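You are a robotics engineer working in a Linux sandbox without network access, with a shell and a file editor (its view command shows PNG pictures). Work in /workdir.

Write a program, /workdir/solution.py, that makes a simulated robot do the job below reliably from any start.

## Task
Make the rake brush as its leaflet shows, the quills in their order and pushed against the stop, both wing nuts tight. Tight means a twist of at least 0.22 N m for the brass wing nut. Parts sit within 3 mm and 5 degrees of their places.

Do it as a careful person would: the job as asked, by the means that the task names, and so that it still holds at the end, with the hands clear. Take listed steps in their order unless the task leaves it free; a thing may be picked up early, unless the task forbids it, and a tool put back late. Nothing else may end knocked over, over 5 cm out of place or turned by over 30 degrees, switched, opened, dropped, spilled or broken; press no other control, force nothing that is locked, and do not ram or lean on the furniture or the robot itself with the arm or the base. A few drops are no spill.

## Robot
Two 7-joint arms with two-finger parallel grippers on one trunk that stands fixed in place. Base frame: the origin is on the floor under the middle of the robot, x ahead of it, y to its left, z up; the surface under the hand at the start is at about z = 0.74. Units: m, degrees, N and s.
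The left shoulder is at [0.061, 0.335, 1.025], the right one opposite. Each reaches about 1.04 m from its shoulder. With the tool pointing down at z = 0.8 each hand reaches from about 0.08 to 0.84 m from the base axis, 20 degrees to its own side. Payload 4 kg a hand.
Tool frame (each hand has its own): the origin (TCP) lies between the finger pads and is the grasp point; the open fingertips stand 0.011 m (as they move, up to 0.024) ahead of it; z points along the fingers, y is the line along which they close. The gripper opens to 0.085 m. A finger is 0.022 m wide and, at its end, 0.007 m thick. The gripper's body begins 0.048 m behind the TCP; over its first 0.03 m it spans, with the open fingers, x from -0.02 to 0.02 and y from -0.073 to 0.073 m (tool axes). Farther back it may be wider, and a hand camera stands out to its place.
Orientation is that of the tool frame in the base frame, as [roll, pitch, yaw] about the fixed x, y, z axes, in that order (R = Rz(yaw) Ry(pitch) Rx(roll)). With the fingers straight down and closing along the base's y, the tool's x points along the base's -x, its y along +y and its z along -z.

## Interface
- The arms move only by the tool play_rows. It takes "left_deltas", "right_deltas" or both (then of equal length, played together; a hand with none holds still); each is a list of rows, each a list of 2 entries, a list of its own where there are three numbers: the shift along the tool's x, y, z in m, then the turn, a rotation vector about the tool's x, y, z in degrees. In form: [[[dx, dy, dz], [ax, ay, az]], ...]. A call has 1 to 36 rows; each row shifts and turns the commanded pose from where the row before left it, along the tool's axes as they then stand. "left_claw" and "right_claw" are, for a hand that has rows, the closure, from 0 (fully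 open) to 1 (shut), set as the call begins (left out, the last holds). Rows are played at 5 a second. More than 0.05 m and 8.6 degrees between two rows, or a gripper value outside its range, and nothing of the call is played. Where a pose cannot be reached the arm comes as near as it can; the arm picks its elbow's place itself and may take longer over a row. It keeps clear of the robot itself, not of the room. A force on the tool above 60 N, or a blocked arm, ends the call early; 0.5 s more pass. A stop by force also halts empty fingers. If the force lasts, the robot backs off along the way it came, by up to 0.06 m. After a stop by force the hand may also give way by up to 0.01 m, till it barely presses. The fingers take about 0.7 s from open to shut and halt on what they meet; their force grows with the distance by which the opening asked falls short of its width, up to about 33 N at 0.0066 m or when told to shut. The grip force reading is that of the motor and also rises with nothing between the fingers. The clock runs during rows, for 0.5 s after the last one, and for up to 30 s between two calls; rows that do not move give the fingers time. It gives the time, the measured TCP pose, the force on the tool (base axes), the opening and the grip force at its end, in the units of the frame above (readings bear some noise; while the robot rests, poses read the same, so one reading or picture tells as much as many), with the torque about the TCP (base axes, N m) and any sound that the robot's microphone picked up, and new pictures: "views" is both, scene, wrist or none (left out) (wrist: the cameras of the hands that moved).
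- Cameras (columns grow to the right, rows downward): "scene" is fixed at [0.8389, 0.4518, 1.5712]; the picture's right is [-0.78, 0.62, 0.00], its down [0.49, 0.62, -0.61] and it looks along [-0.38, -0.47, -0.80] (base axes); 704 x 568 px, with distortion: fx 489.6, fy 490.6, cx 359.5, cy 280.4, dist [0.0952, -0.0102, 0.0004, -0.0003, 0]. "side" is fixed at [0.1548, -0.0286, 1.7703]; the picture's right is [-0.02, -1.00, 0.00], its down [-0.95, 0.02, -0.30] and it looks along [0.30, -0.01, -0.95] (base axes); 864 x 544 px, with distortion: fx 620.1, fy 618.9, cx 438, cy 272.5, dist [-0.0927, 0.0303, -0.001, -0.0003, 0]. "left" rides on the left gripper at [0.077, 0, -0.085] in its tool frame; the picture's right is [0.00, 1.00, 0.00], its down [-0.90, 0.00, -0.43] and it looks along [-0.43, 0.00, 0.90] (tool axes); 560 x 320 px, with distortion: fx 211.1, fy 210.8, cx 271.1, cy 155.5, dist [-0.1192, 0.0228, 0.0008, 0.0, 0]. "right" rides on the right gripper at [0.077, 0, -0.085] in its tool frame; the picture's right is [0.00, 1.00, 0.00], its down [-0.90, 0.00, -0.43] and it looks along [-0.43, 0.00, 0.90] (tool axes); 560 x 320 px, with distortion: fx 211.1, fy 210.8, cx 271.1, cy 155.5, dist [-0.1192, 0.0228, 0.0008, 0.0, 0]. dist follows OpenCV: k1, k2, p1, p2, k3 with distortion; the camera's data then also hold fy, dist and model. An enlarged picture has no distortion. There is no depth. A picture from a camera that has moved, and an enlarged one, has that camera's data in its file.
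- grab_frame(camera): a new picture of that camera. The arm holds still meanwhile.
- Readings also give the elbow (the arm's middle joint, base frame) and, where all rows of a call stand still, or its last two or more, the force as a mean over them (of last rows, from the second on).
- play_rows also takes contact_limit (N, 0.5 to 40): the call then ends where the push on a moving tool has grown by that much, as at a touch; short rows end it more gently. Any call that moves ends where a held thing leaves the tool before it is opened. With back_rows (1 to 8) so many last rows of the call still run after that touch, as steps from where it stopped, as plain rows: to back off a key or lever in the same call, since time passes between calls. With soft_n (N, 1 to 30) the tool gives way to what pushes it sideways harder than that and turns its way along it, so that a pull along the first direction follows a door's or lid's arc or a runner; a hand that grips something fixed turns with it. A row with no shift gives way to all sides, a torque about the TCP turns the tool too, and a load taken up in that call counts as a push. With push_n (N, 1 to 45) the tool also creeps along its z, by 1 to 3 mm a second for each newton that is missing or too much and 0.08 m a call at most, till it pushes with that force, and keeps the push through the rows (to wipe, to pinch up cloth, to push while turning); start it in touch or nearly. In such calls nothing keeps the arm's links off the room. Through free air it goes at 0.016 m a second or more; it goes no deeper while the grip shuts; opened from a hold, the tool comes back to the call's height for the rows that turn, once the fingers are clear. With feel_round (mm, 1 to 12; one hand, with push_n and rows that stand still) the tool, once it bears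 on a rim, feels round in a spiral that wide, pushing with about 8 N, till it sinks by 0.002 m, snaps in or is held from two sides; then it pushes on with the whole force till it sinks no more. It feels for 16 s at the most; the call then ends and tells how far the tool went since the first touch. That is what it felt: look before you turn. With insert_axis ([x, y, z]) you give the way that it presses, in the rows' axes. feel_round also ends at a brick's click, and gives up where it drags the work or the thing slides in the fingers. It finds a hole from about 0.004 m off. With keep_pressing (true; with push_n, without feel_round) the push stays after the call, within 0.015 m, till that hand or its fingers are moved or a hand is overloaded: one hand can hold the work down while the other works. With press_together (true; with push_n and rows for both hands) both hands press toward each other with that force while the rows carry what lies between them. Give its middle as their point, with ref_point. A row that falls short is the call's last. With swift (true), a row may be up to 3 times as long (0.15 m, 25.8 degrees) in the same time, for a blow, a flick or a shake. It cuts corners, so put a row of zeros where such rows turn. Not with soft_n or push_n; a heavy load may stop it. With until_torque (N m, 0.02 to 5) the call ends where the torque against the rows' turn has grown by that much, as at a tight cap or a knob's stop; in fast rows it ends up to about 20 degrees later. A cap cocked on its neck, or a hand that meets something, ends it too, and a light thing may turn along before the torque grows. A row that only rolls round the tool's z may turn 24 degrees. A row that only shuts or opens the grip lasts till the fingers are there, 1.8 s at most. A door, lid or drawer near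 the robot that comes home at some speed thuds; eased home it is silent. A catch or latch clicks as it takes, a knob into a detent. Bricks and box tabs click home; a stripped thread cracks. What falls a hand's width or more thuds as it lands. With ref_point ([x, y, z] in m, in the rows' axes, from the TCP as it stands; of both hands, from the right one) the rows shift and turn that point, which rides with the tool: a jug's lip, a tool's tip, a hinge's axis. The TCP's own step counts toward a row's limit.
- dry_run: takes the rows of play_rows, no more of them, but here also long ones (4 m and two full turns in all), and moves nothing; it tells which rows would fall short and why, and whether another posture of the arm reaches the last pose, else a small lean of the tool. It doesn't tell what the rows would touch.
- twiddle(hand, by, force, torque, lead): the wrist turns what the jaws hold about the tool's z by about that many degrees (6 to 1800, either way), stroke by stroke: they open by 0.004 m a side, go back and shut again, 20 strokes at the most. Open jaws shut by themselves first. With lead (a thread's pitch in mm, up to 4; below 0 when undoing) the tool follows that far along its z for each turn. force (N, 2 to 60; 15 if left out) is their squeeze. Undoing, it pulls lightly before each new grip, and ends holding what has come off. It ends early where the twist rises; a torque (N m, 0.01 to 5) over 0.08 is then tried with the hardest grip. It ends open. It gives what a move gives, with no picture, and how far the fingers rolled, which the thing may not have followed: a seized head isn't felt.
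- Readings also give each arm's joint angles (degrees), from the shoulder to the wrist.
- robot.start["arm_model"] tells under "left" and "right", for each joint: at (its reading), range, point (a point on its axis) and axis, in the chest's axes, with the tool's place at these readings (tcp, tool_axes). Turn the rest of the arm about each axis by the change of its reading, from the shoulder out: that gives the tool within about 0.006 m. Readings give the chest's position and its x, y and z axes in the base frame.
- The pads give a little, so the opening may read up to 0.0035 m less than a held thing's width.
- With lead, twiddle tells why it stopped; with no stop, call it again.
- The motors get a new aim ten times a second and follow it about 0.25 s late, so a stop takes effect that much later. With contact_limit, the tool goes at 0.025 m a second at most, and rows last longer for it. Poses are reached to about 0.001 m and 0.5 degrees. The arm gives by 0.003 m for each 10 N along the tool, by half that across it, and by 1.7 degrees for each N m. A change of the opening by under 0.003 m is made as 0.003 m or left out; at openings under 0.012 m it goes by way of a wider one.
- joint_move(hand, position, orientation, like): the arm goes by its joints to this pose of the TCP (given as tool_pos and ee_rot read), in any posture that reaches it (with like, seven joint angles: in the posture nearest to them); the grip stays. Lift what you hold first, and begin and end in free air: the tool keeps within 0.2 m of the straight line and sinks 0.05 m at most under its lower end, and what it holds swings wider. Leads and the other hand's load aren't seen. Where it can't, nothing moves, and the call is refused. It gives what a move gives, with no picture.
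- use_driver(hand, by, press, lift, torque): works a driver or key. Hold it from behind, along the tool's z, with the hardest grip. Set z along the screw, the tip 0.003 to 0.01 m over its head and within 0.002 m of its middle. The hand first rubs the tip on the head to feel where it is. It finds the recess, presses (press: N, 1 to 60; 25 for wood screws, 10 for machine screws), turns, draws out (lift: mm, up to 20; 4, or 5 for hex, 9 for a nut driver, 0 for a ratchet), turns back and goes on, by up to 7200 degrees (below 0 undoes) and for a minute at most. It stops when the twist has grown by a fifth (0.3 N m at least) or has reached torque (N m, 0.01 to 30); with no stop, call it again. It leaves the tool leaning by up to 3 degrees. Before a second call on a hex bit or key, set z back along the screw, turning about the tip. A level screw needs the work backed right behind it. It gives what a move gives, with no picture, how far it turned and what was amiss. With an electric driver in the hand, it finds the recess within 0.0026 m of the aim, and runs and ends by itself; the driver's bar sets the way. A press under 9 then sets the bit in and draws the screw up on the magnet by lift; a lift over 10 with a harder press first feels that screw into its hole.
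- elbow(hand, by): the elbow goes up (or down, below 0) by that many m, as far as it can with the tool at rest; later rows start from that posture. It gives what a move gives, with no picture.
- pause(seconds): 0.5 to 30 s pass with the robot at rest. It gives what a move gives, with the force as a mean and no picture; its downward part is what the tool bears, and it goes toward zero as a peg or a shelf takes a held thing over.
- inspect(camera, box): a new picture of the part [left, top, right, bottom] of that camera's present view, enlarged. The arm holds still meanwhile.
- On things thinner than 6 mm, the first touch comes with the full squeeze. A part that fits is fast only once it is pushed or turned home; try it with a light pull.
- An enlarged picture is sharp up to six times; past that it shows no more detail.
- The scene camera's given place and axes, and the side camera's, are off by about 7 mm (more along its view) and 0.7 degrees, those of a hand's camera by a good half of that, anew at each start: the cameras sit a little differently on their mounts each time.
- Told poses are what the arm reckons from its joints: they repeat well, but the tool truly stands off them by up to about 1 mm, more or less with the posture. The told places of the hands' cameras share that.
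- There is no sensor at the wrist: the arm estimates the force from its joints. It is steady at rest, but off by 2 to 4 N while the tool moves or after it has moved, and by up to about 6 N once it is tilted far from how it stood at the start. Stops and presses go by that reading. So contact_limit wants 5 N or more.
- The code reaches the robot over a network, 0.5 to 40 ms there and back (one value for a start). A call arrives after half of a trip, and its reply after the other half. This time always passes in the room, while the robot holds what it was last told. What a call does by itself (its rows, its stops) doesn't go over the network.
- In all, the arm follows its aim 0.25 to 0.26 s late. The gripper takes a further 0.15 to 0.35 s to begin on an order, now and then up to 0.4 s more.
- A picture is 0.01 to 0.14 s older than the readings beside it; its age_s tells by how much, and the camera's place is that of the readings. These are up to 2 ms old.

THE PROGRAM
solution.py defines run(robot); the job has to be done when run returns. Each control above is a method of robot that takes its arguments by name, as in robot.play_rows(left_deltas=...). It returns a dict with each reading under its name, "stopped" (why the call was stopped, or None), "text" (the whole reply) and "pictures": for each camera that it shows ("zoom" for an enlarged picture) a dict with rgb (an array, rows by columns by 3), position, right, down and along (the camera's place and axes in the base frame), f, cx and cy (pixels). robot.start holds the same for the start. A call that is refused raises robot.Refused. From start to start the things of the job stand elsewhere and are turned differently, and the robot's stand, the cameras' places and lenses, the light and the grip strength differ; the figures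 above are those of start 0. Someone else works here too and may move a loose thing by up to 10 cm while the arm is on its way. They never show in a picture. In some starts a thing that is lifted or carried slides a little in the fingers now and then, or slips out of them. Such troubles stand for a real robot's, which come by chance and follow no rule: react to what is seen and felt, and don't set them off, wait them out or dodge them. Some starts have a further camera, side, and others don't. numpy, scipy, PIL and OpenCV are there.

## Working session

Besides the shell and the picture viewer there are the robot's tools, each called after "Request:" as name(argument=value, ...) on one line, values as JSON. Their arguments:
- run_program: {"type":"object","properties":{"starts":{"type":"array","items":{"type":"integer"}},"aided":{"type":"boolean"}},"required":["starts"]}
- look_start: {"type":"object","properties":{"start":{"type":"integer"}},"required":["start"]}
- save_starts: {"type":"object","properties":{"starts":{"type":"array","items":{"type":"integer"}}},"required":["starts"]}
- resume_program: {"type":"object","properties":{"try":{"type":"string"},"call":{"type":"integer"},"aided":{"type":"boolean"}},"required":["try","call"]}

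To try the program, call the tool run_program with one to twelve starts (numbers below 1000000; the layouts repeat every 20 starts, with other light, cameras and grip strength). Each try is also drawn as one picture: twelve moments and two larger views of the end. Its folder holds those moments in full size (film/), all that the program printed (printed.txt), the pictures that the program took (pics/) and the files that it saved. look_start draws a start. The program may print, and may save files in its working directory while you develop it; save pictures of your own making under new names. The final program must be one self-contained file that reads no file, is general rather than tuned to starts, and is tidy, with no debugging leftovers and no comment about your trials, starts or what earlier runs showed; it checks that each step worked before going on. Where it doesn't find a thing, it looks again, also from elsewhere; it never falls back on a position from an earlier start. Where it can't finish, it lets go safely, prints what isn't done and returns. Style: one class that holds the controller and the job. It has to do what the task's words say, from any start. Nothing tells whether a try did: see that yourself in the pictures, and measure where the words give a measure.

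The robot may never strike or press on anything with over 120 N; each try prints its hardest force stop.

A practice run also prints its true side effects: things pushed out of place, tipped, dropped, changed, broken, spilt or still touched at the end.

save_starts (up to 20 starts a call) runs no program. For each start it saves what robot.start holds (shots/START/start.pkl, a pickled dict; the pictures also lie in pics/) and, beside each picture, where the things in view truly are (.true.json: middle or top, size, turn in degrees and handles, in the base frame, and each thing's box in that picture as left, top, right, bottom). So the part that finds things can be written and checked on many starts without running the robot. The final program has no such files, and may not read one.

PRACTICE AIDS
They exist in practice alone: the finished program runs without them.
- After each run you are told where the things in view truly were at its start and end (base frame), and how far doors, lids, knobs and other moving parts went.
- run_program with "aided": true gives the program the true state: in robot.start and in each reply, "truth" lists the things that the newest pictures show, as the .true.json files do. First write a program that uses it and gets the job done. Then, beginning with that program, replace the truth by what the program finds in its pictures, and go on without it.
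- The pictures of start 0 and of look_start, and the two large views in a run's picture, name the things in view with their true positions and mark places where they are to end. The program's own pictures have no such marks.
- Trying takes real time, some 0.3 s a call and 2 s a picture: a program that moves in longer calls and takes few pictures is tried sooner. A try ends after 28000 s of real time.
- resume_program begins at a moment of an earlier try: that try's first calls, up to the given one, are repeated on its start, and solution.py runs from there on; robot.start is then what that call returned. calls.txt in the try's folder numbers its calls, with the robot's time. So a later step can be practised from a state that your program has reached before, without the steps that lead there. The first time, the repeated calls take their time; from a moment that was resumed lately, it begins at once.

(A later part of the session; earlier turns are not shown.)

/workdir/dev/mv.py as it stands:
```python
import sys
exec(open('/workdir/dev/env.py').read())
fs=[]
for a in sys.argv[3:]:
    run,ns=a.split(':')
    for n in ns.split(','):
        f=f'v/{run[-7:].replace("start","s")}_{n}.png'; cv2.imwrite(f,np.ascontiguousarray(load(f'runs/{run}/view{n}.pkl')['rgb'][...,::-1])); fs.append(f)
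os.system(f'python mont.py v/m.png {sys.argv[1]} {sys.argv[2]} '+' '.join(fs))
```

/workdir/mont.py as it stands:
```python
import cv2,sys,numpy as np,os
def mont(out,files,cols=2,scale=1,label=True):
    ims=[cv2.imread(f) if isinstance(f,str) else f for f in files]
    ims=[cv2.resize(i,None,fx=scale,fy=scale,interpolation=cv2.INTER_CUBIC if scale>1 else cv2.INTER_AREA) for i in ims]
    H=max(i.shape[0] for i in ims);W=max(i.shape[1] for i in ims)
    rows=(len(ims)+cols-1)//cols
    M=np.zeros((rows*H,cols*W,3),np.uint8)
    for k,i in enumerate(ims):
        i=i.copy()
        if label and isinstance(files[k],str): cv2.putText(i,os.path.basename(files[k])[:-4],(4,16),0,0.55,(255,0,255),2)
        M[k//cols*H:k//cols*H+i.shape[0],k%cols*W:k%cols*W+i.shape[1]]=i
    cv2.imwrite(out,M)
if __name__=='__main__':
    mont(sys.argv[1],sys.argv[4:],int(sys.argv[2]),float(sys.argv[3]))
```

Request:
run_program(starts=[5,7,12,16,2,0,14,4,8,13], aided=true)

```text
start 5: the program ran to its end; ended at 782 s after 458 calls; force stops 0; side effects: none; picture: runs/030_start5/film.png
truly, at the start (base frame, m): rake brush paddle middle [0.516, -0.033, 0.764], turned 158.0 degrees; pine needle quill middle [0.477, -0.249, 0.752], turned 0.0 degrees; flax quill middle [0.629, -0.25, 0.752], turned 0.0 degrees; iris leaf quill middle [0.401, -0.249, 0.752], turned 0.0 degrees; coconut fibre quill middle [0.591, -0.25, 0.752], turned 0.0 degrees; iris leaf quill middle [0.515, -0.249, 0.752], turned 0.0 degrees; flax quill middle [0.44, -0.249, 0.752], turned 180.0 degrees; pine needle quill middle [0.554, -0.249, 0.752], turned 180.0 degrees; cork strip middle [0.444, 0.165, 0.755], turned 10.0 degrees; red clamp bar middle [0.453, 0.279, 0.754], turned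 -34.0 degrees; brass wing nut middle [0.343, 0.084, 0.747], turned 59.0 degrees; brass wing nut middle [0.325, -0.152, 0.747], turned 57.0 degrees; bar rest middle [0.439, 0.192, 0.746], turned -80.0 degrees; quill rest middle [0.515, -0.223, 0.745], turned -90.0 degrees; purple paint pan middle [0.557, -0.498, 0.748], turned -90.0 degrees; rake brush leaflet middle [0.843, -0.038, 0.873], turned -77.0 degrees
truly, at the end (base frame, m): rake brush paddle middle [0.432, -0.035, 0.764], turned -106.0 degrees; pine needle quill middle [0.548, 0.013, 0.756], turned 74.0 degrees; flax quill middle [0.511, -0.111, 0.756], turned 74.0 degrees; iris leaf quill middle [0.518, -0.086, 0.756], turned 75.0 degrees; coconut fibre quill middle [0.525, -0.061, 0.756], turned 74.0 degrees; iris leaf quill middle [0.533, -0.037, 0.756], turned 74.0 degrees; flax quill middle [0.54, -0.012, 0.756], turned -106.0 degrees; pine needle quill middle [0.504, -0.136, 0.756], turned 74.0 degrees; cork strip middle [0.495, -0.053, 0.765], turned -106.0 degrees; red clamp bar middle [0.494, -0.053, 0.774], turned -106.0 degrees; brass wing nut middle [0.522, 0.044, 0.794], turned -67.0 degrees; brass wing nut middle [0.467, -0.149, 0.794], turned 114.0 degrees; purple paint pan middle [0.557, -0.498, 0.748], turned -90.0 degrees; brown paint pan middle [0.557, -0.558, 0.748], turned -90.0 degrees; black paint pan middle [0.619, -0.498, 0.748], turned -90.0 degrees; red paint pan middle [0.557, -0.618, 0.748], turned -90.0 degrees
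Setback: dropped on purpose
Setback: dropped on purpose
Setback: dropped on purpose
Setback: dropped on purpose
Setback: dropped on purpose
Setback: dropped on purpose
both nuts started
Not done: tightening the left wing nut; tightening the right wing nut

start 7: the program ran to its end; ended at 1084 s after 634 calls; force stops 0; side effects: none; picture: runs/030_start7/film.png
truly, at the start (base frame, m): rake brush paddle middle [0.494, -0.066, 0.764], turned -5.0 degrees; pine needle quill middle [0.431, -0.339, 0.752], turned -7.0 degrees; flax quill middle [0.582, -0.356, 0.752], turned -7.0 degrees; iris leaf quill middle [0.356, -0.33, 0.752], turned -7.0 degrees; coconut fibre quill middle [0.544, -0.352, 0.752], turned -7.0 degrees; iris leaf quill middle [0.469, -0.343, 0.752], turned -7.0 degrees; flax quill middle [0.395, -0.335, 0.752], turned 173.0 degrees; pine needle quill middle [0.508, -0.348, 0.752], turned 173.0 degrees; cork strip middle [0.469, 0.118, 0.755], turned -1.0 degrees; red clamp bar middle [0.505, 0.265, 0.753], turned -59.0 degrees; brass wing nut middle [0.336, 0.042, 0.747], turned 132.0 degrees; brass wing nut middle [0.344, -0.056, 0.747], turned -82.0 degrees; quill rest middle [0.473, -0.317, 0.745], turned -97.0 degrees; bar rest middle [0.469, 0.146, 0.746], turned -91.0 degrees; purple paint pan middle [0.557, -0.548, 0.748], turned -90.0 degrees; black paint pan middle [0.619, -0.548, 0.748], turned -90.0 degrees
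truly, at the end (base frame, m): rake brush paddle middle [0.463, -0.071, 0.764], turned -69.0 degrees; pine needle quill middle [0.525, 0.036, 0.756], turned -68.0 degrees; flax quill middle [0.572, -0.085, 0.756], turned -69.0 degrees; iris leaf quill middle [0.562, -0.061, 0.756], turned -69.0 degrees; coconut fibre quill middle [0.553, -0.037, 0.756], turned 111.0 degrees; iris leaf quill middle [0.543, -0.012, 0.756], turned 111.0 degrees; flax quill middle [0.534, 0.012, 0.756], turned -69.0 degrees; pine needle quill middle [0.581, -0.109, 0.756], turned 111.0 degrees; cork strip middle [0.522, -0.048, 0.765], turned 111.0 degrees; red clamp bar middle [0.523, -0.048, 0.774], turned -69.0 degrees; brass wing nut middle [0.487, 0.045, 0.794], turned -30.0 degrees; brass wing nut middle [0.559, -0.141, 0.794], turned -28.0 degrees; purple paint pan middle [0.557, -0.548, 0.748], turned -90.0 degrees; red t-shirt middle [0.54, 0.621, 0.756], its own corners (two of the hem, then the upper outer ends) [[0.467, 0.572, 0.742], [0.643, 0.504, 0.752], [0.623, 0.608, 0.749], [0.561, 0.731, 0.741]], the middle of its top edge [0.625, 0.578, 0.746], 36% lying open; brown paint pan middle [0.557, -0.608, 0.748], turned -90.0 degrees; quill rest middle [0.464, -0.317, 0.745], turned -96.0 degrees
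Setback: dropped on purpose
Setback: dropped on purpose
Setback: dropped on purpose
Setback: dropped on purpose
Setback: dropped on purpose
Setback: dropped on purpose
Setback: the cork strip is not well between the fingers
Setback: dropped on purpose
Setback: the red clamp bar is not to be seen
Setback: dropped on purpose
Setback: dropped on purpose
both nuts started
Not done: tightening the left wing nut; tightening the right wing nut

start 12: the program ran to its end; ended at 841 s after 481 calls; force stops 0; side effects: none; picture: runs/030_start12/film.png
truly, at the start (base frame, m): rake brush paddle middle [0.494, -0.062, 0.764], turned -93.0 degrees; pine needle quill middle [0.426, -0.314, 0.752], turned -2.0 degrees; flax quill middle [0.578, -0.321, 0.752], turned -2.0 degrees; iris leaf quill middle [0.35, -0.311, 0.752], turned -2.0 degrees; coconut fibre quill middle [0.54, -0.319, 0.752], turned -2.0 degrees; iris leaf quill middle [0.464, -0.316, 0.752], turned -2.0 degrees; flax quill middle [0.389, -0.313, 0.752], turned 178.0 degrees; pine needle quill middle [0.503, -0.318, 0.752], turned 178.0 degrees; cork strip middle [0.522, 0.097, 0.755], turned 0.0 degrees; red clamp bar middle [0.666, 0.215, 0.746], turned 172.0 degrees; brass wing nut middle [0.349, -0.057, 0.747], turned -26.0 degrees; brass wing nut middle [0.402, -0.218, 0.747], turned -158.0 degrees; bar rest middle [0.522, 0.125, 0.746], turned -90.0 degrees; purple paint pan middle [0.557, -0.548, 0.748], turned -90.0 degrees; black paint pan middle [0.619, -0.548, 0.748], turned -90.0 degrees; quill rest middle [0.466, -0.289, 0.745], turned -92.0 degrees
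truly, at the end (base frame, m): rake brush paddle middle [0.489, -0.062, 0.764], turned -94.0 degrees; pine needle quill middle [0.579, -0.147, 0.756], turned 86.0 degrees; flax quill middle [0.59, -0.018, 0.756], turned -94.0 degrees; iris leaf quill middle [0.584, -0.095, 0.756], turned 86.0 degrees; coconut fibre quill middle [0.586, -0.069, 0.756], turned 85.0 degrees; iris leaf quill middle [0.588, -0.043, 0.756], turned 86.0 degrees; flax quill middle [0.581, -0.121, 0.756], turned 86.0 degrees; pine needle quill middle [0.593, 0.008, 0.756], turned -94.0 degrees; cork strip middle [0.553, -0.067, 0.765], turned 86.0 degrees; red clamp bar middle [0.553, -0.067, 0.774], turned 86.0 degrees; brass wing nut middle [0.56, 0.033, 0.794], turned -57.0 degrees; brass wing nut middle [0.546, -0.166, 0.794], turned 125.0 degrees; purple paint pan middle [0.557, -0.548, 0.748], turned -90.0 degrees; red t-shirt middle [0.539, 0.621, 0.756], its own corners (two of the hem, then the upper outer ends) [[0.467, 0.572, 0.742], [0.643, 0.505, 0.752], [0.623, 0.608, 0.749], [0.561, 0.731, 0.741]], the middle of its top edge [0.624, 0.579, 0.746], 36% lying open; brown paint pan middle [0.557, -0.608, 0.748], turned -90.0 degrees; black paint pan middle [0.619, -0.548, 0.748], turned -90.0 degrees
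Setback: dropped on purpose
Setback: dropped on purpose
Setback: the cork strip is not well between the fingers
Setback: dropped on purpose
Setback: dropped on purpose
Setback: dropped on purpose
Setback: dropped on purpose
both nuts started
Not done: tightening the left wing nut; tightening the right wing nut

start 16: the program ran to its end; ended at 932 s after 541 calls; force stops 0; side effects: none; picture: runs/030_start16/film.png
truly, at the start (base frame, m): rake brush paddle middle [0.523, -0.051, 0.764], turned -82.0 degrees; pine needle quill middle [0.478, -0.271, 0.752], turned -7.0 degrees; flax quill middle [0.629, -0.29, 0.752], turned -7.0 degrees; iris leaf quill middle [0.403, -0.261, 0.752], turned -7.0 degrees; coconut fibre quill middle [0.591, -0.285, 0.752], turned -7.0 degrees; iris leaf quill middle [0.516, -0.275, 0.752], turned -7.0 degrees; flax quill middle [0.442, -0.266, 0.752], turned 173.0 degrees; pine needle quill middle [0.555, -0.28, 0.752], turned 173.0 degrees; cork strip middle [0.578, 0.144, 0.755], turned 1.0 degrees; red clamp bar middle [0.569, 0.299, 0.746], turned 169.0 degrees; brass wing nut middle [0.406, 0.12, 0.747], turned 85.0 degrees; brass wing nut middle [0.452, -0.118, 0.749], turned -44.0 degrees; quill rest middle [0.52, -0.249, 0.745], turned -97.0 degrees; bar rest middle [0.577, 0.172, 0.746], turned -89.0 degrees; purple paint pan middle [0.607, -0.498, 0.748], turned -90.0 degrees; black paint pan middle [0.669, -0.498, 0.748], turned -90.0 degrees
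truly, at the end (base frame, m): rake brush paddle middle [0.517, -0.054, 0.764], turned -82.0 degrees; pine needle quill middle [0.603, 0.037, 0.756], turned 98.0 degrees; flax quill middle [0.62, -0.092, 0.756], turned 98.0 degrees; iris leaf quill middle [0.616, -0.066, 0.756], turned -82.0 degrees; coconut fibre quill middle [0.613, -0.04, 0.756], turned -82.0 degrees; iris leaf quill middle [0.609, -0.015, 0.756], turned -82.0 degrees; flax quill middle [0.606, 0.011, 0.756], turned -82.0 degrees; pine needle quill middle [0.623, -0.117, 0.756], turned -82.0 degrees; cork strip middle [0.581, -0.045, 0.765], turned -82.0 degrees; red clamp bar middle [0.581, -0.045, 0.774], turned 98.0 degrees; brass wing nut middle [0.568, 0.054, 0.794], turned -44.0 degrees; brass wing nut middle [0.594, -0.144, 0.794], turned -41.0 degrees; purple paint pan middle [0.607, -0.498, 0.748], turned -90.0 degrees; brown paint pan middle [0.607, -0.558, 0.748], turned -90.0 degrees; red paint pan middle [0.607, -0.618, 0.748], turned -90.0 degrees; black paint pan middle [0.669, -0.498, 0.748], turned -90.0 degrees
Setback: dropped on purpose
Setback: dropped on purpose
Setback: dropped on purpose
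Setback: dropped on purpose
Setback: dropped on purpose
Setback: the red clamp bar is not to be seen
Setback: dropped on purpose
Setback: dropped on purpose
Setback: the wing nut is not where it was
both nuts started
Not done: tightening the left wing nut; tightening the right wing nut

start 2: the program ran to its end; ended at 990 s after 587 calls; force stops 0; side effects: none; picture: runs/030_start2/film.png
truly, at the start (base frame, m): rake brush paddle middle [0.496, 0.012, 0.764], turned -81.0 degrees; pine needle quill middle [0.456, -0.24, 0.752], turned -10.0 degrees; flax quill middle [0.606, -0.266, 0.752], turned -10.0 degrees; iris leaf quill middle [0.381, -0.227, 0.752], turned -10.0 degrees; coconut fibre quill middle [0.568, -0.26, 0.752], turned -10.0 degrees; iris leaf quill middle [0.493, -0.246, 0.752], turned -10.0 degrees; flax quill middle [0.42, -0.234, 0.752], turned 170.0 degrees; pine needle quill middle [0.532, -0.253, 0.752], turned 170.0 degrees; cork strip middle [0.449, 0.214, 0.755], turned 0.0 degrees; red clamp bar middle [0.455, 0.379, 0.746], turned 12.0 degrees; brass wing nut middle [0.345, 0.114, 0.747], turned -26.0 degrees; brass wing nut middle [0.546, -0.124, 0.749], turned -106.0 degrees; bar rest middle [0.449, 0.242, 0.746], turned -90.0 degrees; rake brush leaflet middle [0.757, 0.057, 0.873], turned -92.0 degrees; quill rest middle [0.499, -0.22, 0.745], turned -100.0 degrees; purple paint pan middle [0.557, -0.448, 0.748], turned -90.0 degrees
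truly, at the end (base frame, m): rake brush paddle middle [0.458, 0.033, 0.764], turned -89.0 degrees; pine needle quill middle [0.553, 0.113, 0.756], turned -89.0 degrees; flax quill middle [0.556, -0.017, 0.756], turned 91.0 degrees; iris leaf quill middle [0.556, 0.01, 0.756], turned 92.0 degrees; coconut fibre quill middle [0.555, 0.035, 0.756], turned 92.0 degrees; iris leaf quill middle [0.555, 0.061, 0.756], turned 91.0 degrees; flax quill middle [0.554, 0.087, 0.756], turned -89.0 degrees; pine needle quill middle [0.557, -0.043, 0.756], turned 91.0 degrees; cork strip middle [0.523, 0.035, 0.765], turned -89.0 degrees; red clamp bar middle [0.523, 0.034, 0.774], turned -89.0 degrees; brass wing nut middle [0.521, 0.135, 0.794], turned 131.0 degrees; brass wing nut middle [0.525, -0.065, 0.794], turned 130.0 degrees; brown paint pan middle [0.557, -0.508, 0.748], turned -90.0 degrees; purple paint pan middle [0.557, -0.448, 0.748], turned -90.0 degrees; red paint pan middle [0.557, -0.568, 0.748], turned -90.0 degrees; yellow paint pan middle [0.619, -0.508, 0.748], turned -90.0 degrees
Setback: dropped on purpose
Setback: dropped on purpose
Setback: dropped on purpose
Setback: dropped on purpose
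Setback: the cork strip is not well between the fingers
Setback: the pine quill is not in its place
Setback: dropped on purpose
Setback: the red clamp bar is not to be seen
Setback: dropped on purpose
Setback: dropped on purpose
both nuts started
Not done: tightening the left wing nut; tightening the right wing nut

start 0: the program ran to its end; ended at 960 s after 560 calls; force stops 0; side effects: none; picture: runs/030_start0/film.png
truly, at the start (base frame, m): rake brush paddle middle [0.496, -0.022, 0.764], turned -100.0 degrees; pine needle quill middle [0.471, -0.282, 0.752], turned -2.0 degrees; flax quill middle [0.622, -0.287, 0.752], turned -2.0 degrees; iris leaf quill middle [0.395, -0.28, 0.752], turned -2.0 degrees; coconut fibre quill middle [0.584, -0.286, 0.752], turned -2.0 degrees; iris leaf quill middle [0.508, -0.284, 0.752], turned -2.0 degrees; flax quill middle [0.434, -0.281, 0.752], turned 178.0 degrees; pine needle quill middle [0.548, -0.285, 0.752], turned 178.0 degrees; cork strip middle [0.481, 0.167, 0.755], turned 5.0 degrees; red clamp bar middle [0.612, 0.309, 0.746], turned -177.0 degrees; brass wing nut middle [0.345, 0.052, 0.747], turned 160.0 degrees; brass wing nut middle [0.34, -0.024, 0.747], turned 81.0 degrees; quill rest middle [0.51, -0.257, 0.745], turned -92.0 degrees; bar rest middle [0.479, 0.194, 0.746], turned -85.0 degrees; purple paint pan middle [0.557, -0.498, 0.748], turned -90.0 degrees; black paint pan middle [0.619, -0.498, 0.748], turned -90.0 degrees
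truly, at the end (base frame, m): rake brush paddle middle [0.488, -0.019, 0.764], turned -100.0 degrees; pine needle quill middle [0.57, -0.112, 0.756], turned 80.0 degrees; flax quill middle [0.574, -0.086, 0.756], turned -100.0 degrees; iris leaf quill middle [0.579, -0.061, 0.756], turned 80.0 degrees; coconut fibre quill middle [0.583, -0.035, 0.756], turned -100.0 degrees; iris leaf quill middle [0.588, -0.01, 0.756], turned -100.0 degrees; flax quill middle [0.592, 0.016, 0.756], turned -100.0 degrees; pine needle quill middle [0.597, 0.041, 0.756], turned 80.0 degrees; cork strip middle [0.551, -0.029, 0.765], turned -100.0 degrees; red clamp bar middle [0.551, -0.029, 0.774], turned 80.0 degrees; brass wing nut middle [0.569, 0.068, 0.794], turned 119.0 degrees; brass wing nut middle [0.534, -0.129, 0.794], turned -62.0 degrees; purple paint pan middle [0.557, -0.498, 0.748], turned -90.0 degrees; brown paint pan middle [0.557, -0.558, 0.748], turned -90.0 degrees; black paint pan middle [0.619, -0.498, 0.748], turned -90.0 degrees; red paint pan middle [0.557, -0.618, 0.748], turned -90.0 degrees
Setback: dropped on purpose
Setback: dropped on purpose
Setback: dropped on purpose
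Setback: dropped on purpose
Setback: dropped on purpose
Setback: dropped on purpose
Setback: dropped on purpose
Setback: dropped on purpose
Setback: dropped on purpose
both nuts started
Not done: tightening the left wing nut; tightening the right wing nut

start 14: the program ran to its end; ended at 1168 s after 691 calls; force stops 0; side effects: none; picture: runs/030_start14/film.png
truly, at the start (base frame, m): rake brush paddle middle [0.52, 0.02, 0.764], turned -90.0 degrees; pine needle quill middle [0.493, -0.231, 0.752], turned 6.0 degrees; flax quill middle [0.644, -0.216, 0.752], turned 6.0 degrees; iris leaf quill middle [0.418, -0.239, 0.752], turned 6.0 degrees; coconut fibre quill middle [0.607, -0.22, 0.752], turned 6.0 degrees; iris leaf quill middle [0.531, -0.228, 0.752], turned 6.0 degrees; flax quill middle [0.457, -0.235, 0.752], turned -174.0 degrees; pine needle quill middle [0.57, -0.224, 0.752], turned -174.0 degrees; cork strip middle [0.506, 0.186, 0.755], turned 0.0 degrees; red clamp bar middle [0.556, 0.388, 0.746], turned -19.0 degrees; brass wing nut middle [0.513, 0.114, 0.749], turned -73.0 degrees; brass wing nut middle [0.498, -0.122, 0.747], turned -173.0 degrees; quill rest middle [0.529, -0.201, 0.745], turned -84.0 degrees; bar rest middle [0.506, 0.214, 0.746], turned -90.0 degrees; purple paint pan middle [0.607, -0.448, 0.748], turned -90.0 degrees; black paint pan middle [0.669, -0.448, 0.748], turned -90.0 degrees
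truly, at the end (base frame, m): rake brush paddle middle [0.513, 0.023, 0.764], turned -91.0 degrees; pine needle quill middle [0.609, -0.056, 0.756], turned 89.0 degrees; flax quill middle [0.611, 0.074, 0.756], turned -91.0 degrees; iris leaf quill middle [0.61, -0.004, 0.756], turned -91.0 degrees; coconut fibre quill middle [0.61, 0.022, 0.756], turned 89.0 degrees; iris leaf quill middle [0.61, 0.047, 0.756], turned -91.0 degrees; flax quill middle [0.609, -0.03, 0.756], turned 89.0 degrees; pine needle quill middle [0.612, 0.1, 0.756], turned 89.0 degrees; cork strip middle [0.578, 0.021, 0.765], turned -91.0 degrees; red clamp bar middle [0.578, 0.022, 0.774], turned -91.0 degrees; brass wing nut middle [0.579, 0.122, 0.794], turned 127.0 degrees; brass wing nut middle [0.576, -0.078, 0.794], turned -52.0 degrees; brown paint pan middle [0.607, -0.508, 0.748], turned -90.0 degrees; purple paint pan middle [0.607, -0.448, 0.748], turned -90.0 degrees; red paint pan middle [0.607, -0.568, 0.748], turned -90.0 degrees; yellow paint pan middle [0.669, -0.508, 0.748], turned -90.0 degrees
Setback: dropped on purpose
Setback: dropped on purpose
Setback: dropped on purpose
Setback: dropped on purpose
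Setback: dropped on purpose
Setback: dropped on purpose
Setback: dropped on purpose
Setback: dropped on purpose
Setback: dropped on purpose
Setback: the wing nut is not where it was
Setback: dropped on purpose
Setback: dropped on purpose
both nuts started
Not done: tightening the left wing nut; tightening the right wing nut

start 4: the program ran to its end; ended at 608 s after 339 calls; force stops 0; side effects: quill on the floor; picture: runs/030_start4/film.png
truly, at the start (base frame, m): rake brush paddle middle [0.483, -0.037, 0.764], turned -101.0 degrees; pine needle quill middle [0.427, -0.256, 0.752], turned -4.0 degrees; flax quill middle [0.579, -0.266, 0.752], turned -4.0 degrees; iris leaf quill middle [0.351, -0.251, 0.752], turned -4.0 degrees; coconut fibre quill middle [0.541, -0.263, 0.752], turned -4.0 degrees; iris leaf quill middle [0.465, -0.259, 0.752], turned -4.0 degrees; flax quill middle [0.391, -0.254, 0.752], turned 176.0 degrees; pine needle quill middle [0.504, -0.261, 0.752], turned 176.0 degrees; cork strip middle [0.529, 0.167, 0.755], turned 0.0 degrees; red clamp bar middle [0.496, 0.296, 0.746], turned -42.0 degrees; brass wing nut middle [0.352, 0.13, 0.747], turned 39.0 degrees; brass wing nut middle [0.426, -0.144, 0.749], turned -36.0 degrees; bar rest middle [0.529, 0.195, 0.746], turned -90.0 degrees; quill rest middle [0.467, -0.232, 0.745], turned -94.0 degrees; rake brush leaflet middle [0.781, 0.047, 0.873], turned -96.0 degrees; purple paint pan middle [0.557, -0.498, 0.748], turned -90.0 degrees
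truly, at the end (base frame, m): rake brush paddle middle [0.478, -0.035, 0.764], turned -99.0 degrees; pine needle quill middle [0.156, -0.119, 0.008], turned 152.0 degrees; flax quill middle [0.581, 0.0, 0.756], turned -100.0 degrees; iris leaf quill middle [0.569, -0.075, 0.756], turned -99.0 degrees; coconut fibre quill middle [0.573, -0.05, 0.756], turned -99.0 degrees; iris leaf quill middle [0.577, -0.024, 0.756], turned -99.0 degrees; flax quill middle [0.565, -0.102, 0.756], turned 81.0 degrees; pine needle quill middle [0.586, 0.027, 0.756], turned -99.0 degrees; cork strip middle [0.529, 0.167, 0.755], turned 0.0 degrees; red clamp bar middle [0.496, 0.296, 0.746], turned -42.0 degrees; brass wing nut middle [0.352, 0.13, 0.747], turned 39.0 degrees; brass wing nut middle [0.426, -0.144, 0.749], turned -36.0 degrees; purple paint pan middle [0.557, -0.498, 0.748], turned -90.0 degrees; brown paint pan middle [0.557, -0.558, 0.748], turned -90.0 degrees; black paint pan middle [0.619, -0.498, 0.748], turned -90.0 degrees; red paint pan middle [0.557, -0.618, 0.748], turned -90.0 degrees
Setback: dropped on purpose
Setback: dropped on purpose
Setback: dropped on purpose
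Setback: dropped on purpose
Setback: the pine quill is not to be seen
Setback: the pine quill is not to be seen
Setback: the pine quill is not to be seen
Setback: the pine quill is not to be seen
Setback: the pine quill is not to be seen
Setback: the pine quill is not to be seen
Setback: the pine quill is not to be seen
Setback: the pine quill is not to be seen
Setback: the pine quill is not to be seen
Not done: laying the pine quill; laying the cork strip; laying the red clamp bar; tightening the left wing nut; tightening the right wing nut

start 8: the program ran to its end; ended at 772 s after 448 calls; force stops 0; side effects: none; picture: runs/030_start8/film.png
truly, at the start (base frame, m): rake brush paddle middle [0.518, 0.03, 0.764], turned -94.0 degrees; pine needle quill middle [0.382, -0.249, 0.752], turned 0.0 degrees; flax quill middle [0.534, -0.249, 0.752], turned 0.0 degrees; iris leaf quill middle [0.306, -0.25, 0.752], turned 0.0 degrees; coconut fibre quill middle [0.496, -0.249, 0.752], turned 0.0 degrees; iris leaf quill middle [0.42, -0.249, 0.752], turned 0.0 degrees; flax quill middle [0.346, -0.25, 0.752], turned -180.0 degrees; pine needle quill middle [0.46, -0.249, 0.752], turned -180.0 degrees; cork strip middle [0.423, 0.215, 0.755], turned -5.0 degrees; red clamp bar middle [0.573, 0.355, 0.746], turned -5.0 degrees; brass wing nut middle [0.358, 0.051, 0.749], turned -94.0 degrees; brass wing nut middle [0.304, 0.026, 0.749], turned -71.0 degrees; bar rest middle [0.425, 0.243, 0.746], turned -95.0 degrees; quill rest middle [0.421, -0.223, 0.745], turned -90.0 degrees; rake brush leaflet middle [0.77, 0.095, 0.873], turned -82.0 degrees; purple paint pan middle [0.507, -0.448, 0.748], turned -90.0 degrees
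truly, at the end (base frame, m): rake brush paddle middle [0.48, 0.005, 0.764], turned -84.0 degrees; pine needle quill middle [0.585, -0.062, 0.756], turned 96.0 degrees; flax quill middle [0.571, 0.067, 0.756], turned -84.0 degrees; iris leaf quill middle [0.579, -0.011, 0.756], turned 96.0 degrees; coconut fibre quill middle [0.577, 0.015, 0.756], turned -84.0 degrees; iris leaf quill middle [0.574, 0.041, 0.756], turned 96.0 degrees; flax quill middle [0.582, -0.037, 0.756], turned 96.0 degrees; pine needle quill middle [0.568, 0.092, 0.756], turned -84.0 degrees; cork strip middle [0.544, 0.012, 0.765], turned -84.0 degrees; red clamp bar middle [0.545, 0.012, 0.774], turned -84.0 degrees; brass wing nut middle [0.555, -0.087, 0.794], turned 136.0 degrees; brass wing nut middle [0.534, 0.111, 0.794], turned 135.0 degrees; brown paint pan middle [0.507, -0.508, 0.748], turned -90.0 degrees; purple paint pan middle [0.507, -0.448, 0.748], turned -90.0 degrees; red paint pan middle [0.507, -0.568, 0.748], turned -90.0 degrees; yellow paint pan middle [0.569, -0.508, 0.748], turned -90.0 degrees
Setback: dropped on purpose
Setback: dropped on purpose
Setback: dropped on purpose
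Setback: dropped on purpose
Setback: the red clamp bar is not to be seen
Setback: dropped on purpose
Setback: dropped on purpose
both nuts started
Not done: tightening the left wing nut; tightening the right wing nut

start 13: the program ran to its end; ended at 1180 s after 663 calls; force stops 0; side effects: none; picture: runs/030_start13/film.png
truly, at the start (base frame, m): rake brush paddle middle [0.456, -0.024, 0.764], turned -88.0 degrees; pine needle quill middle [0.378, -0.26, 0.752], turned -1.0 degrees; flax quill middle [0.529, -0.263, 0.752], turned -1.0 degrees; iris leaf quill middle [0.302, -0.258, 0.752], turned -1.0 degrees; coconut fibre quill middle [0.491, -0.262, 0.752], turned -1.0 degrees; iris leaf quill middle [0.415, -0.261, 0.752], turned -1.0 degrees; flax quill middle [0.341, -0.259, 0.752], turned 179.0 degrees; pine needle quill middle [0.455, -0.261, 0.752], turned 179.0 degrees; cork strip middle [0.427, 0.157, 0.755], turned 8.0 degrees; red clamp bar middle [0.436, 0.305, 0.746], turned 6.0 degrees; brass wing nut middle [0.315, 0.059, 0.747], turned 136.0 degrees; brass wing nut middle [0.289, -0.126, 0.747], turned 88.0 degrees; bar rest middle [0.423, 0.185, 0.746], turned -82.0 degrees; quill rest middle [0.417, -0.234, 0.745], turned -91.0 degrees; rake brush leaflet middle [0.748, -0.081, 0.873], turned -90.0 degrees; purple paint pan middle [0.507, -0.498, 0.748], turned -90.0 degrees
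truly, at the end (base frame, m): rake brush paddle middle [0.444, -0.023, 0.764], turned -89.0 degrees; pine needle quill middle [0.544, -0.098, 0.756], turned -88.0 degrees; flax quill middle [0.54, 0.032, 0.756], turned 91.0 degrees; iris leaf quill middle [0.542, -0.047, 0.756], turned -88.0 degrees; coconut fibre quill middle [0.542, -0.02, 0.756], turned -89.0 degrees; iris leaf quill middle [0.54, 0.005, 0.756], turned -89.0 degrees; flax quill middle [0.543, -0.073, 0.756], turned 92.0 degrees; pine needle quill middle [0.539, 0.058, 0.756], turned -89.0 degrees; cork strip middle [0.508, -0.021, 0.765], turned -89.0 degrees; red clamp bar middle [0.509, -0.022, 0.774], turned -88.0 degrees; brass wing nut middle [0.506, 0.079, 0.794], turned -49.0 degrees; brass wing nut middle [0.511, -0.121, 0.794], turned -47.0 degrees; purple paint pan middle [0.507, -0.498, 0.748], turned -90.0 degrees; brown paint pan middle [0.507, -0.558, 0.748], turned -90.0 degrees; black paint pan middle [0.569, -0.498, 0.748], turned -90.0 degrees; yellow paint pan middle [0.569, -0.558, 0.748], turned -90.0 degrees
Setback: dropped on purpose
Setback: dropped on purpose
Setback: dropped on purpose
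Setback: dropped on purpose
Setback: dropped on purpose
Setback: dropped on purpose
Setback: dropped on purpose
Setback: dropped on purpose
Setback: the wing nut cannot be got at
both nuts started
Not done: tightening the left wing nut; tightening the right wing nut
```

```bash
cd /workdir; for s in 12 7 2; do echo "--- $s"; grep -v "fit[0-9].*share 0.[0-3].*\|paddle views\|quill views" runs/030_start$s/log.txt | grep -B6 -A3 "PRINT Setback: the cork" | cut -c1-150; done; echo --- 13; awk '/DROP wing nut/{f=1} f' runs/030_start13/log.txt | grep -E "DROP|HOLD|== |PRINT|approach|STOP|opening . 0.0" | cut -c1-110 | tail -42
```

```text
--- 12
[185] fit090 cork strip views [185] share 0.98 d -0.5 1.9 -0.0 0.0 0.2 0.3 at 523.5 97.9 12.0 yaw 0.3 lean -0.2 roll 0.0
[187] fit091 cork strip views [185, 187] share 0.95 d -1.0 -1.3 4.4 0.0 -0.5 -0.1 at 522.5 96.6 16.4 yaw 0.2 lean 0.4 roll 0.0
[187] fit092 cork strip views [185, 187] share 0.97 d -0.0 -0.0 0.1 -0.0 -0.0 -0.0 at 522.5 96.6 16.5 yaw 0.2 lean 0.4 roll 0.0
[187] approach cork strip at 522.5 96.6 16.5 yaw 0 lean 0.4
[188] move left miss -0.5 -0.2 0.1 -0.1 -0.0 -0.2 F -0.7 0.1 0.2 j 22 47 -6 87 6 45 -31
[189] opening left 0.0 -> 0.0
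[189] PRINT Setback: the cork strip is not well between the fingers
[189] == get_bearings
[190] opening left 34.0 -> 34.0
[202] == clear_strip 7
--- 7
[305] fit124 cork strip views [305] share 0.90 d 2.8 -2.3 6.8 -0.0 0.6 -0.5 at 503.3 9.6 18.8 yaw 139.5 lean -0.6 roll -0.0
[307] fit125 cork strip views [305, 307] share 0.90 d -0.2 -1.7 6.0 0.0 0.8 0.1 at 504.5 10.8 24.8 yaw 139.6 lean -1.3 roll -0.0
[307] fit126 cork strip views [305, 307] share 0.87 d 0.0 -0.0 0.1 -0.0 0.1 0.0 at 504.5 10.8 24.9 yaw 139.6 lean -1.4 roll -0.0
[307] approach cork strip at 504.5 10.8 24.9 yaw 140 lean -1.4
[308] move left miss 0.3 -0.6 -0.2 -0.0 0.1 0.2 F 0.8 -1.0 0.5 j 30 49 -9 81 9 49 -2
[309] opening left 0.0 -> 0.0
[309] PRINT Setback: the cork strip is not well between the fingers
[309] == get_bearings
[310] opening left 34.0 -> 34.0
[322] == clear_strip 7
--- 2
[252] fit109 cork strip views [250, 252] share 0.91 d 4.3 -0.3 1.4 0.0 5.4 1.2 at 475.7 142.7 16.2 yaw 146.9 lean -7.4 roll 0.1
[252] fit110 cork strip views [250, 252] share 0.91 d 0.0 0.0 -0.0 -0.0 0.2 0.0 at 475.6 142.7 16.2 yaw 147.0 lean -7.6 roll 0.1
[252] approach cork strip at 475.6 142.7 16.2 yaw 147 lean -7.6
[253] HOLD cork strip -8.0 0.0 1.0 open 34 turn 0 final
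[254] move left miss -0.8 0.3 0.2 -0.0 0.1 0.1 F 0.8 -0.7 1.6 j 18 38 -8 111 9 24 2
[255] opening left 0.0 -> 0.0
[255] PRINT Setback: the cork strip is not well between the fingers
[255] == get_bearings
[256] opening left 34.0 -> 34.0
[257] move left miss -1.0 -0.2 3.4 -0.2 -0.4 -0.0 F 0.6 -0.3 0.2 j 17 35 -9 110 8 29 3
--- 13
[493] approach lying wing nut at 462.1 21.6 7.0 yaw 132 lean 0.0
[493] == drag right lying wing nut
[496] STOP play_rows stopped in row 6 (right hand): the force on the tool changed by as much as was asked; the
[504] approach lying wing nut at 461.4 20.3 7.0 yaw 132 lean 0.0
[504] == drag right lying wing nut
[507] STOP play_rows stopped in row 6 (right hand): the force on the tool changed by as much as was asked; the
[515] approach lying wing nut at 462.5 20.4 7.0 yaw 131 lean 0.0
[515] == drag right lying wing nut
[518] STOP play_rows stopped in row 6 (right hand): the force on the tool changed by as much as was asked; the
[526] approach tilted wing nut at 459.7 25.1 11.1 yaw 129 lean 0.0
[526] == drag right tilted wing nut
[529] STOP play_rows stopped in row 8 (right hand): the force on the tool changed by as much as was asked; the
[537] approach tilted wing nut at 459.5 25.4 11.1 yaw 129 lean 0.0
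[537] == drag right tilted wing nut
[540] STOP play_rows stopped in row 7 (right hand): the force on the tool changed by as much as was asked; the
[548] approach lying wing nut at 461.9 19.4 7.0 yaw 128 lean 0.0
[548] == drag right lying wing nut
[551] STOP play_rows stopped in row 6 (right hand): the force on the tool changed by as much as was asked; the
[555] PRINT Setback: the wing nut cannot be got at
[555] == get_bearings
[580] == clear_fallen_nut
[580] == start_nut right
[584] approach lying wing nut at 459.2 17.4 7.0 yaw 127 lean 0.0
[584] == drag left lying wing nut
[587] STOP play_rows stopped in row 10 (left hand): the force on the tool changed by as much as was asked; the
[595] approach lying wing nut at 459.2 16.8 7.0 yaw 126 lean 0.0
[595] == drag left lying wing nut
[598] STOP play_rows stopped in row 9 (left hand): the force on the tool changed by as much as was asked; the 
[606] approach lying wing nut at 459.3 16.2 7.0 yaw 125 lean 0.0
[606] == drag left lying wing nut
[609] STOP play_rows stopped in row 9 (left hand): the force on the tool changed by as much as was asked; the 
[617] approach lying wing nut at 458.9 15.6 7.0 yaw 124 lean 0.0
[618] HOLD lying wing nut 11.0 7.0 -5.4 open 32 turn 90 
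[620] == set_aside left 0
[633] approach lying wing nut at 409.8 37.7 7.0 yaw 75 lean 0.0
[635] == set_aside right 57
[646] approach wing nut at 403.9 -92.9 0.0 yaw 75 lean 0.0
[650] STOP play_rows stopped in row 9 (right hand): the force on the tool changed by as much as was asked; the
[656] STOP play_rows stopped in row 4 (right hand): the force on the tool changed by as much as was asked; the
[661] PRINT both nuts started
[661] == finish
[663] PRINT Not done: tightening the left wing nut; tightening the right wing nut
```

```bash
cd /workdir && python dev/mv.py 4 0.6 030_start13:491,493,500,504,526,584,617 030_start12:187; awk '{n=substr($1,2)+0} n>=493 && n<=500' runs/030_start13/log.txt | grep -v fit | cut -c1-150; grep -A22 "^\[49[678]\]" runs/030_start13/text.txt | grep -E "play_rows|right_tool|right_ee|right_force|stopped" | cut -c1-170; grep -h "cork strip views \[[0-9]*, " runs/0{27,28,29,30}_*/log.txt | awk '{print $(NF-6)}' | sort -n | awk '{printf "%s ", $1}'
```

```text
[493] approach lying wing nut at 462.1 21.6 7.0 yaw 132 lean 0.0
[493] == drag right lying wing nut
[495] move right miss -0.1 -0.4 1.0 -0.1 0.2 -0.1 F -0.2 -0.6 1.4 j 50 47 14 87 -13 48 -61
[496] STOP play_rows stopped in row 6 (right hand): the force on the tool changed by as much as was asked; the commanded pose now lies on the row's li
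[496] touch right miss 0.1 -0.6 -12.4 0.1 -0.3 -0.1 F -0.5 0.3 1.4
[498] move right miss 0.1 1.4 2.5 -0.8 -0.3 0.1 F 0.9 0.4 0.3 j 52 45 14 87 -13 50 -63
[496] play_rows {'right_deltas': 9, 'contact_limit': 6} 
right_tool_pos: [0.4592, 0.0258, 0.7836]
right_ee_rot: [-179.9, 0.3, -29.9]
right_force: [-0.5, 0.3, 1.4]
stopped in row 6 (right hand): the force on the tool changed by as much as was asked; the commanded pose now lies on the row's line, as far along as the tool got
[497] play_rows {'right_deltas': 8, 'push_n': 6} 
right_tool_pos: [0.4415, 0.0376, 0.7766]
right_ee_rot: [-179.6, 0.1, -29.8]
right_force: [1.1, 1.7, 3.2]
[498] play_rows {'right_deltas': 3} 
right_tool_pos: [0.4409, 0.0364, 0.8041]
right_ee_rot: [179.6, 0.4, -29.9]
right_force: [0.9, 0.4, 0.3]
[499] play_rows {'right_deltas': 4, 'right_claw': 0.0} 
-1.7 -1.7 -0.8 -0.8 -0.6 -0.5 0.0 0.1 0.1 0.1 0.3 0.3 0.5 0.6 3.8 4.1 7.7 8.4 8.4 9.9 10.9 10.9 11.0 11.2 11.5 11.7 11.9 11.9 12.0 12.1 12.1 12.2 12.2 12.3 12.3 12.4 12.4 12.4 12.5 12.6 12.6 12.6 12.6 12.6 12.7 12.7 12.8 12.8 12.9 12.9 13.0 13.0 13.1 13.2 13.3 13.3 13.3 13.9 13.9 13.9 14.0 14.6 14.7 14.7 14.7 15.7 16.2 16.2 16.4 16.5 20.7 20.8 22.3 22.5 23.2 23.2 23.6 23.6 24.0 24.1 24.8 24.9 
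```

View /workdir/v/m.png

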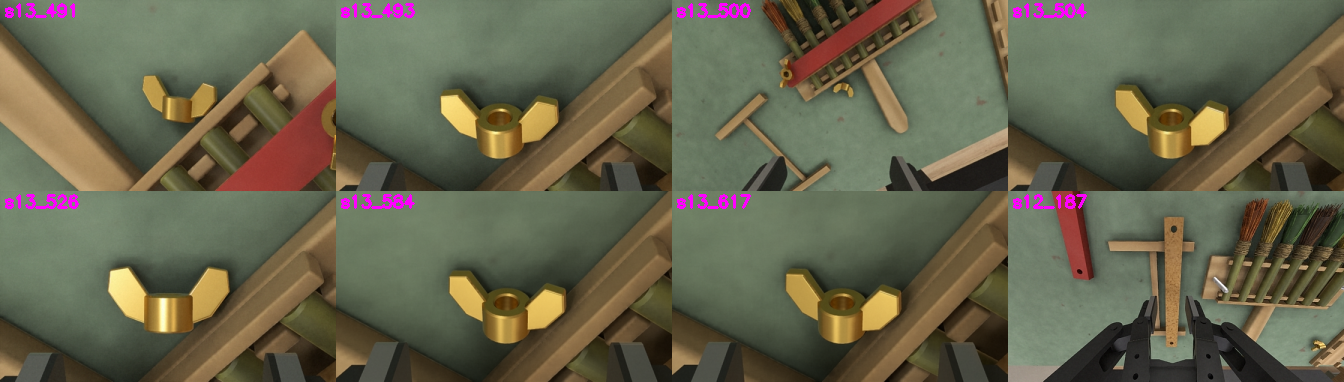

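```bash
cd /workdir && for s in 16 14; do echo "--- $s"; grep -v "fit[0-9].*share 0.[0-3].*views \[[0-9]*\]\|paddle views\|quill views" runs/030_start$s/log.txt | grep -B7 "PRINT Setback: the wing nut is not where" | cut -c1-150; done; grep -h "odd" runs/030_*/log.txt | tr '\n' ';'; echo; grep -c "== drag" runs/030_*/log.txt | tr '\n' ' '; grep -h "STOP" runs/030_*/log.txt | grep -v "as much as was asked\|torque grew" | cut -c1-140
```

```text
--- 16
[474] == start_nut right
[478] fit280 wing nut views [478] share 0.93 d 0.6 1.8 0.0 0.0 0.0 -3.5 at 443.0 -110.4 0.0 yaw 46.5 lean 0.0 roll 0.0
[478] fit281 lying wing nut views [478] share 0.14 d 1.1 0.5 0.0 2.0 0.0 -10.4 at 440.1 -114.8 7.0 yaw 49.6 lean -0.2 roll 1.9
[478] fit282 tilted wing nut views [478] share 0.20 d 1.0 -0.2 0.0 0.0 0.0 7.3 at 447.1 -108.5 11.1 yaw -132.7 lean 0.0 roll 0.0
[478] fit283 upturned wing nut views [478] share 0.67 d 0.4 -1.0 0.0 0.0 0.0 -3.6 at 445.0 -112.3 18.0 yaw 46.4 lean 0.0 roll 0.0
[480] fit284 wing nut views [478, 480] share 0.00 d 0.0 0.7 -2.0 0.0 0.0 0.0 at 442.5 -109.9 -2.0 yaw 46.5 lean 0.0 roll 0.0
[480] fit285 wing nut views [478, 480] share 0.00 d -0.0 0.1 -0.2 0.0 0.0 0.0 at 442.4 -109.8 -2.3 yaw 46.5 lean 0.0 roll 0.0
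[480] PRINT Setback: the wing nut is not where it was
--- 14
[498] fit218 red clamp bar views [498] share 1.00 d -0.6 -0.3 -0.3 -0.0 0.0 -0.1 at 577.7 24.3 27.7 yaw -90.5 lean -0.0 roll -0.0
[500] fit226 wing nut views [500] share 0.92 d -0.7 2.4 0.0 0.0 0.0 -2.4 at 512.5 116.0 0.0 yaw 17.6 lean 0.0 roll 0.0
[500] fit227 lying wing nut views [500] share 0.17 d -0.4 -1.9 0.0 -4.8 0.0 9.2 at 518.4 115.9 7.0 yaw -170.7 lean -0.4 roll -4.8
[500] fit228 tilted wing nut views [500] share 0.24 d 3.3 -0.4 0.0 0.0 0.0 7.9 at 516.7 115.8 11.1 yaw -162.1 lean 0.0 roll 0.0
[500] fit229 upturned wing nut views [500] share 0.58 d -0.9 -0.3 0.0 0.0 0.0 -2.6 at 513.3 113.4 18.0 yaw 17.4 lean 0.0 roll 0.0
[502] fit230 wing nut views [500, 502] share 0.00 d -0.0 0.7 -1.7 0.0 0.0 -0.1 at 512.2 116.6 -1.7 yaw 17.5 lean 0.0 roll 0.0
[502] fit231 wing nut views [500, 502] share 0.00 d -0.0 0.0 -0.1 0.0 0.0 -0.0 at 512.2 116.7 -1.8 yaw 17.5 lean 0.0 roll 0.0
[502] PRINT Setback: the wing nut is not where it was
[438] odd -7.5 12.6 10.0 0.18;[523] odd 2.5 77.2 25.0 0.20;[376] odd -48.3 67.3 25.0 0.14;[448] odd 63.2 1.7 40.0 0.88;[405] odd -55.3 -1.3 40.0 0.82;[487] odd 54.3 72.2 25.0 0.23;[580] odd 50.3 73.2 25.0 0.22;[525] odd 14.4 -18.2 10.0 0.16;[561] odd -39.3 -22.1 10.0 0.14;[655] odd 38.3 -25.1 18.0 0.14;[405] odd -61.3 -1.3 40.0 0.81;[474] odd -13.4 -18.2 10.0 0.20;[505] odd -40.3 -27.1 18.0 0.20;[453] odd 74.2 84.1 25.0 0.12;[538] odd 74.2 83.1 25.0 0.12;[353] odd 65.2 -27.1 18.0 0.17;[425] odd 60.3 1.7 40.0 0.83;[491] odd 48.3 74.2 25.0 0.17;[574] odd -15.4 -23.1 10.0 0.80;[356] odd -53.3 85.1 25.0 0.12;[415] odd 11.5 -24.1 18.0 1.08;
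runs/030_start0/log.txt:1 runs/030_start12/log.txt:0 runs/030_start13/log.txt:9 runs/030_start14/log.txt:0 runs/030_start16/log.txt:0 runs/030_start2/log.txt:0 runs/030_start4/log.txt:0 runs/030_start5/log.txt:0 runs/030_start7/log.txt:1 runs/030_start8/log.txt:0 
```

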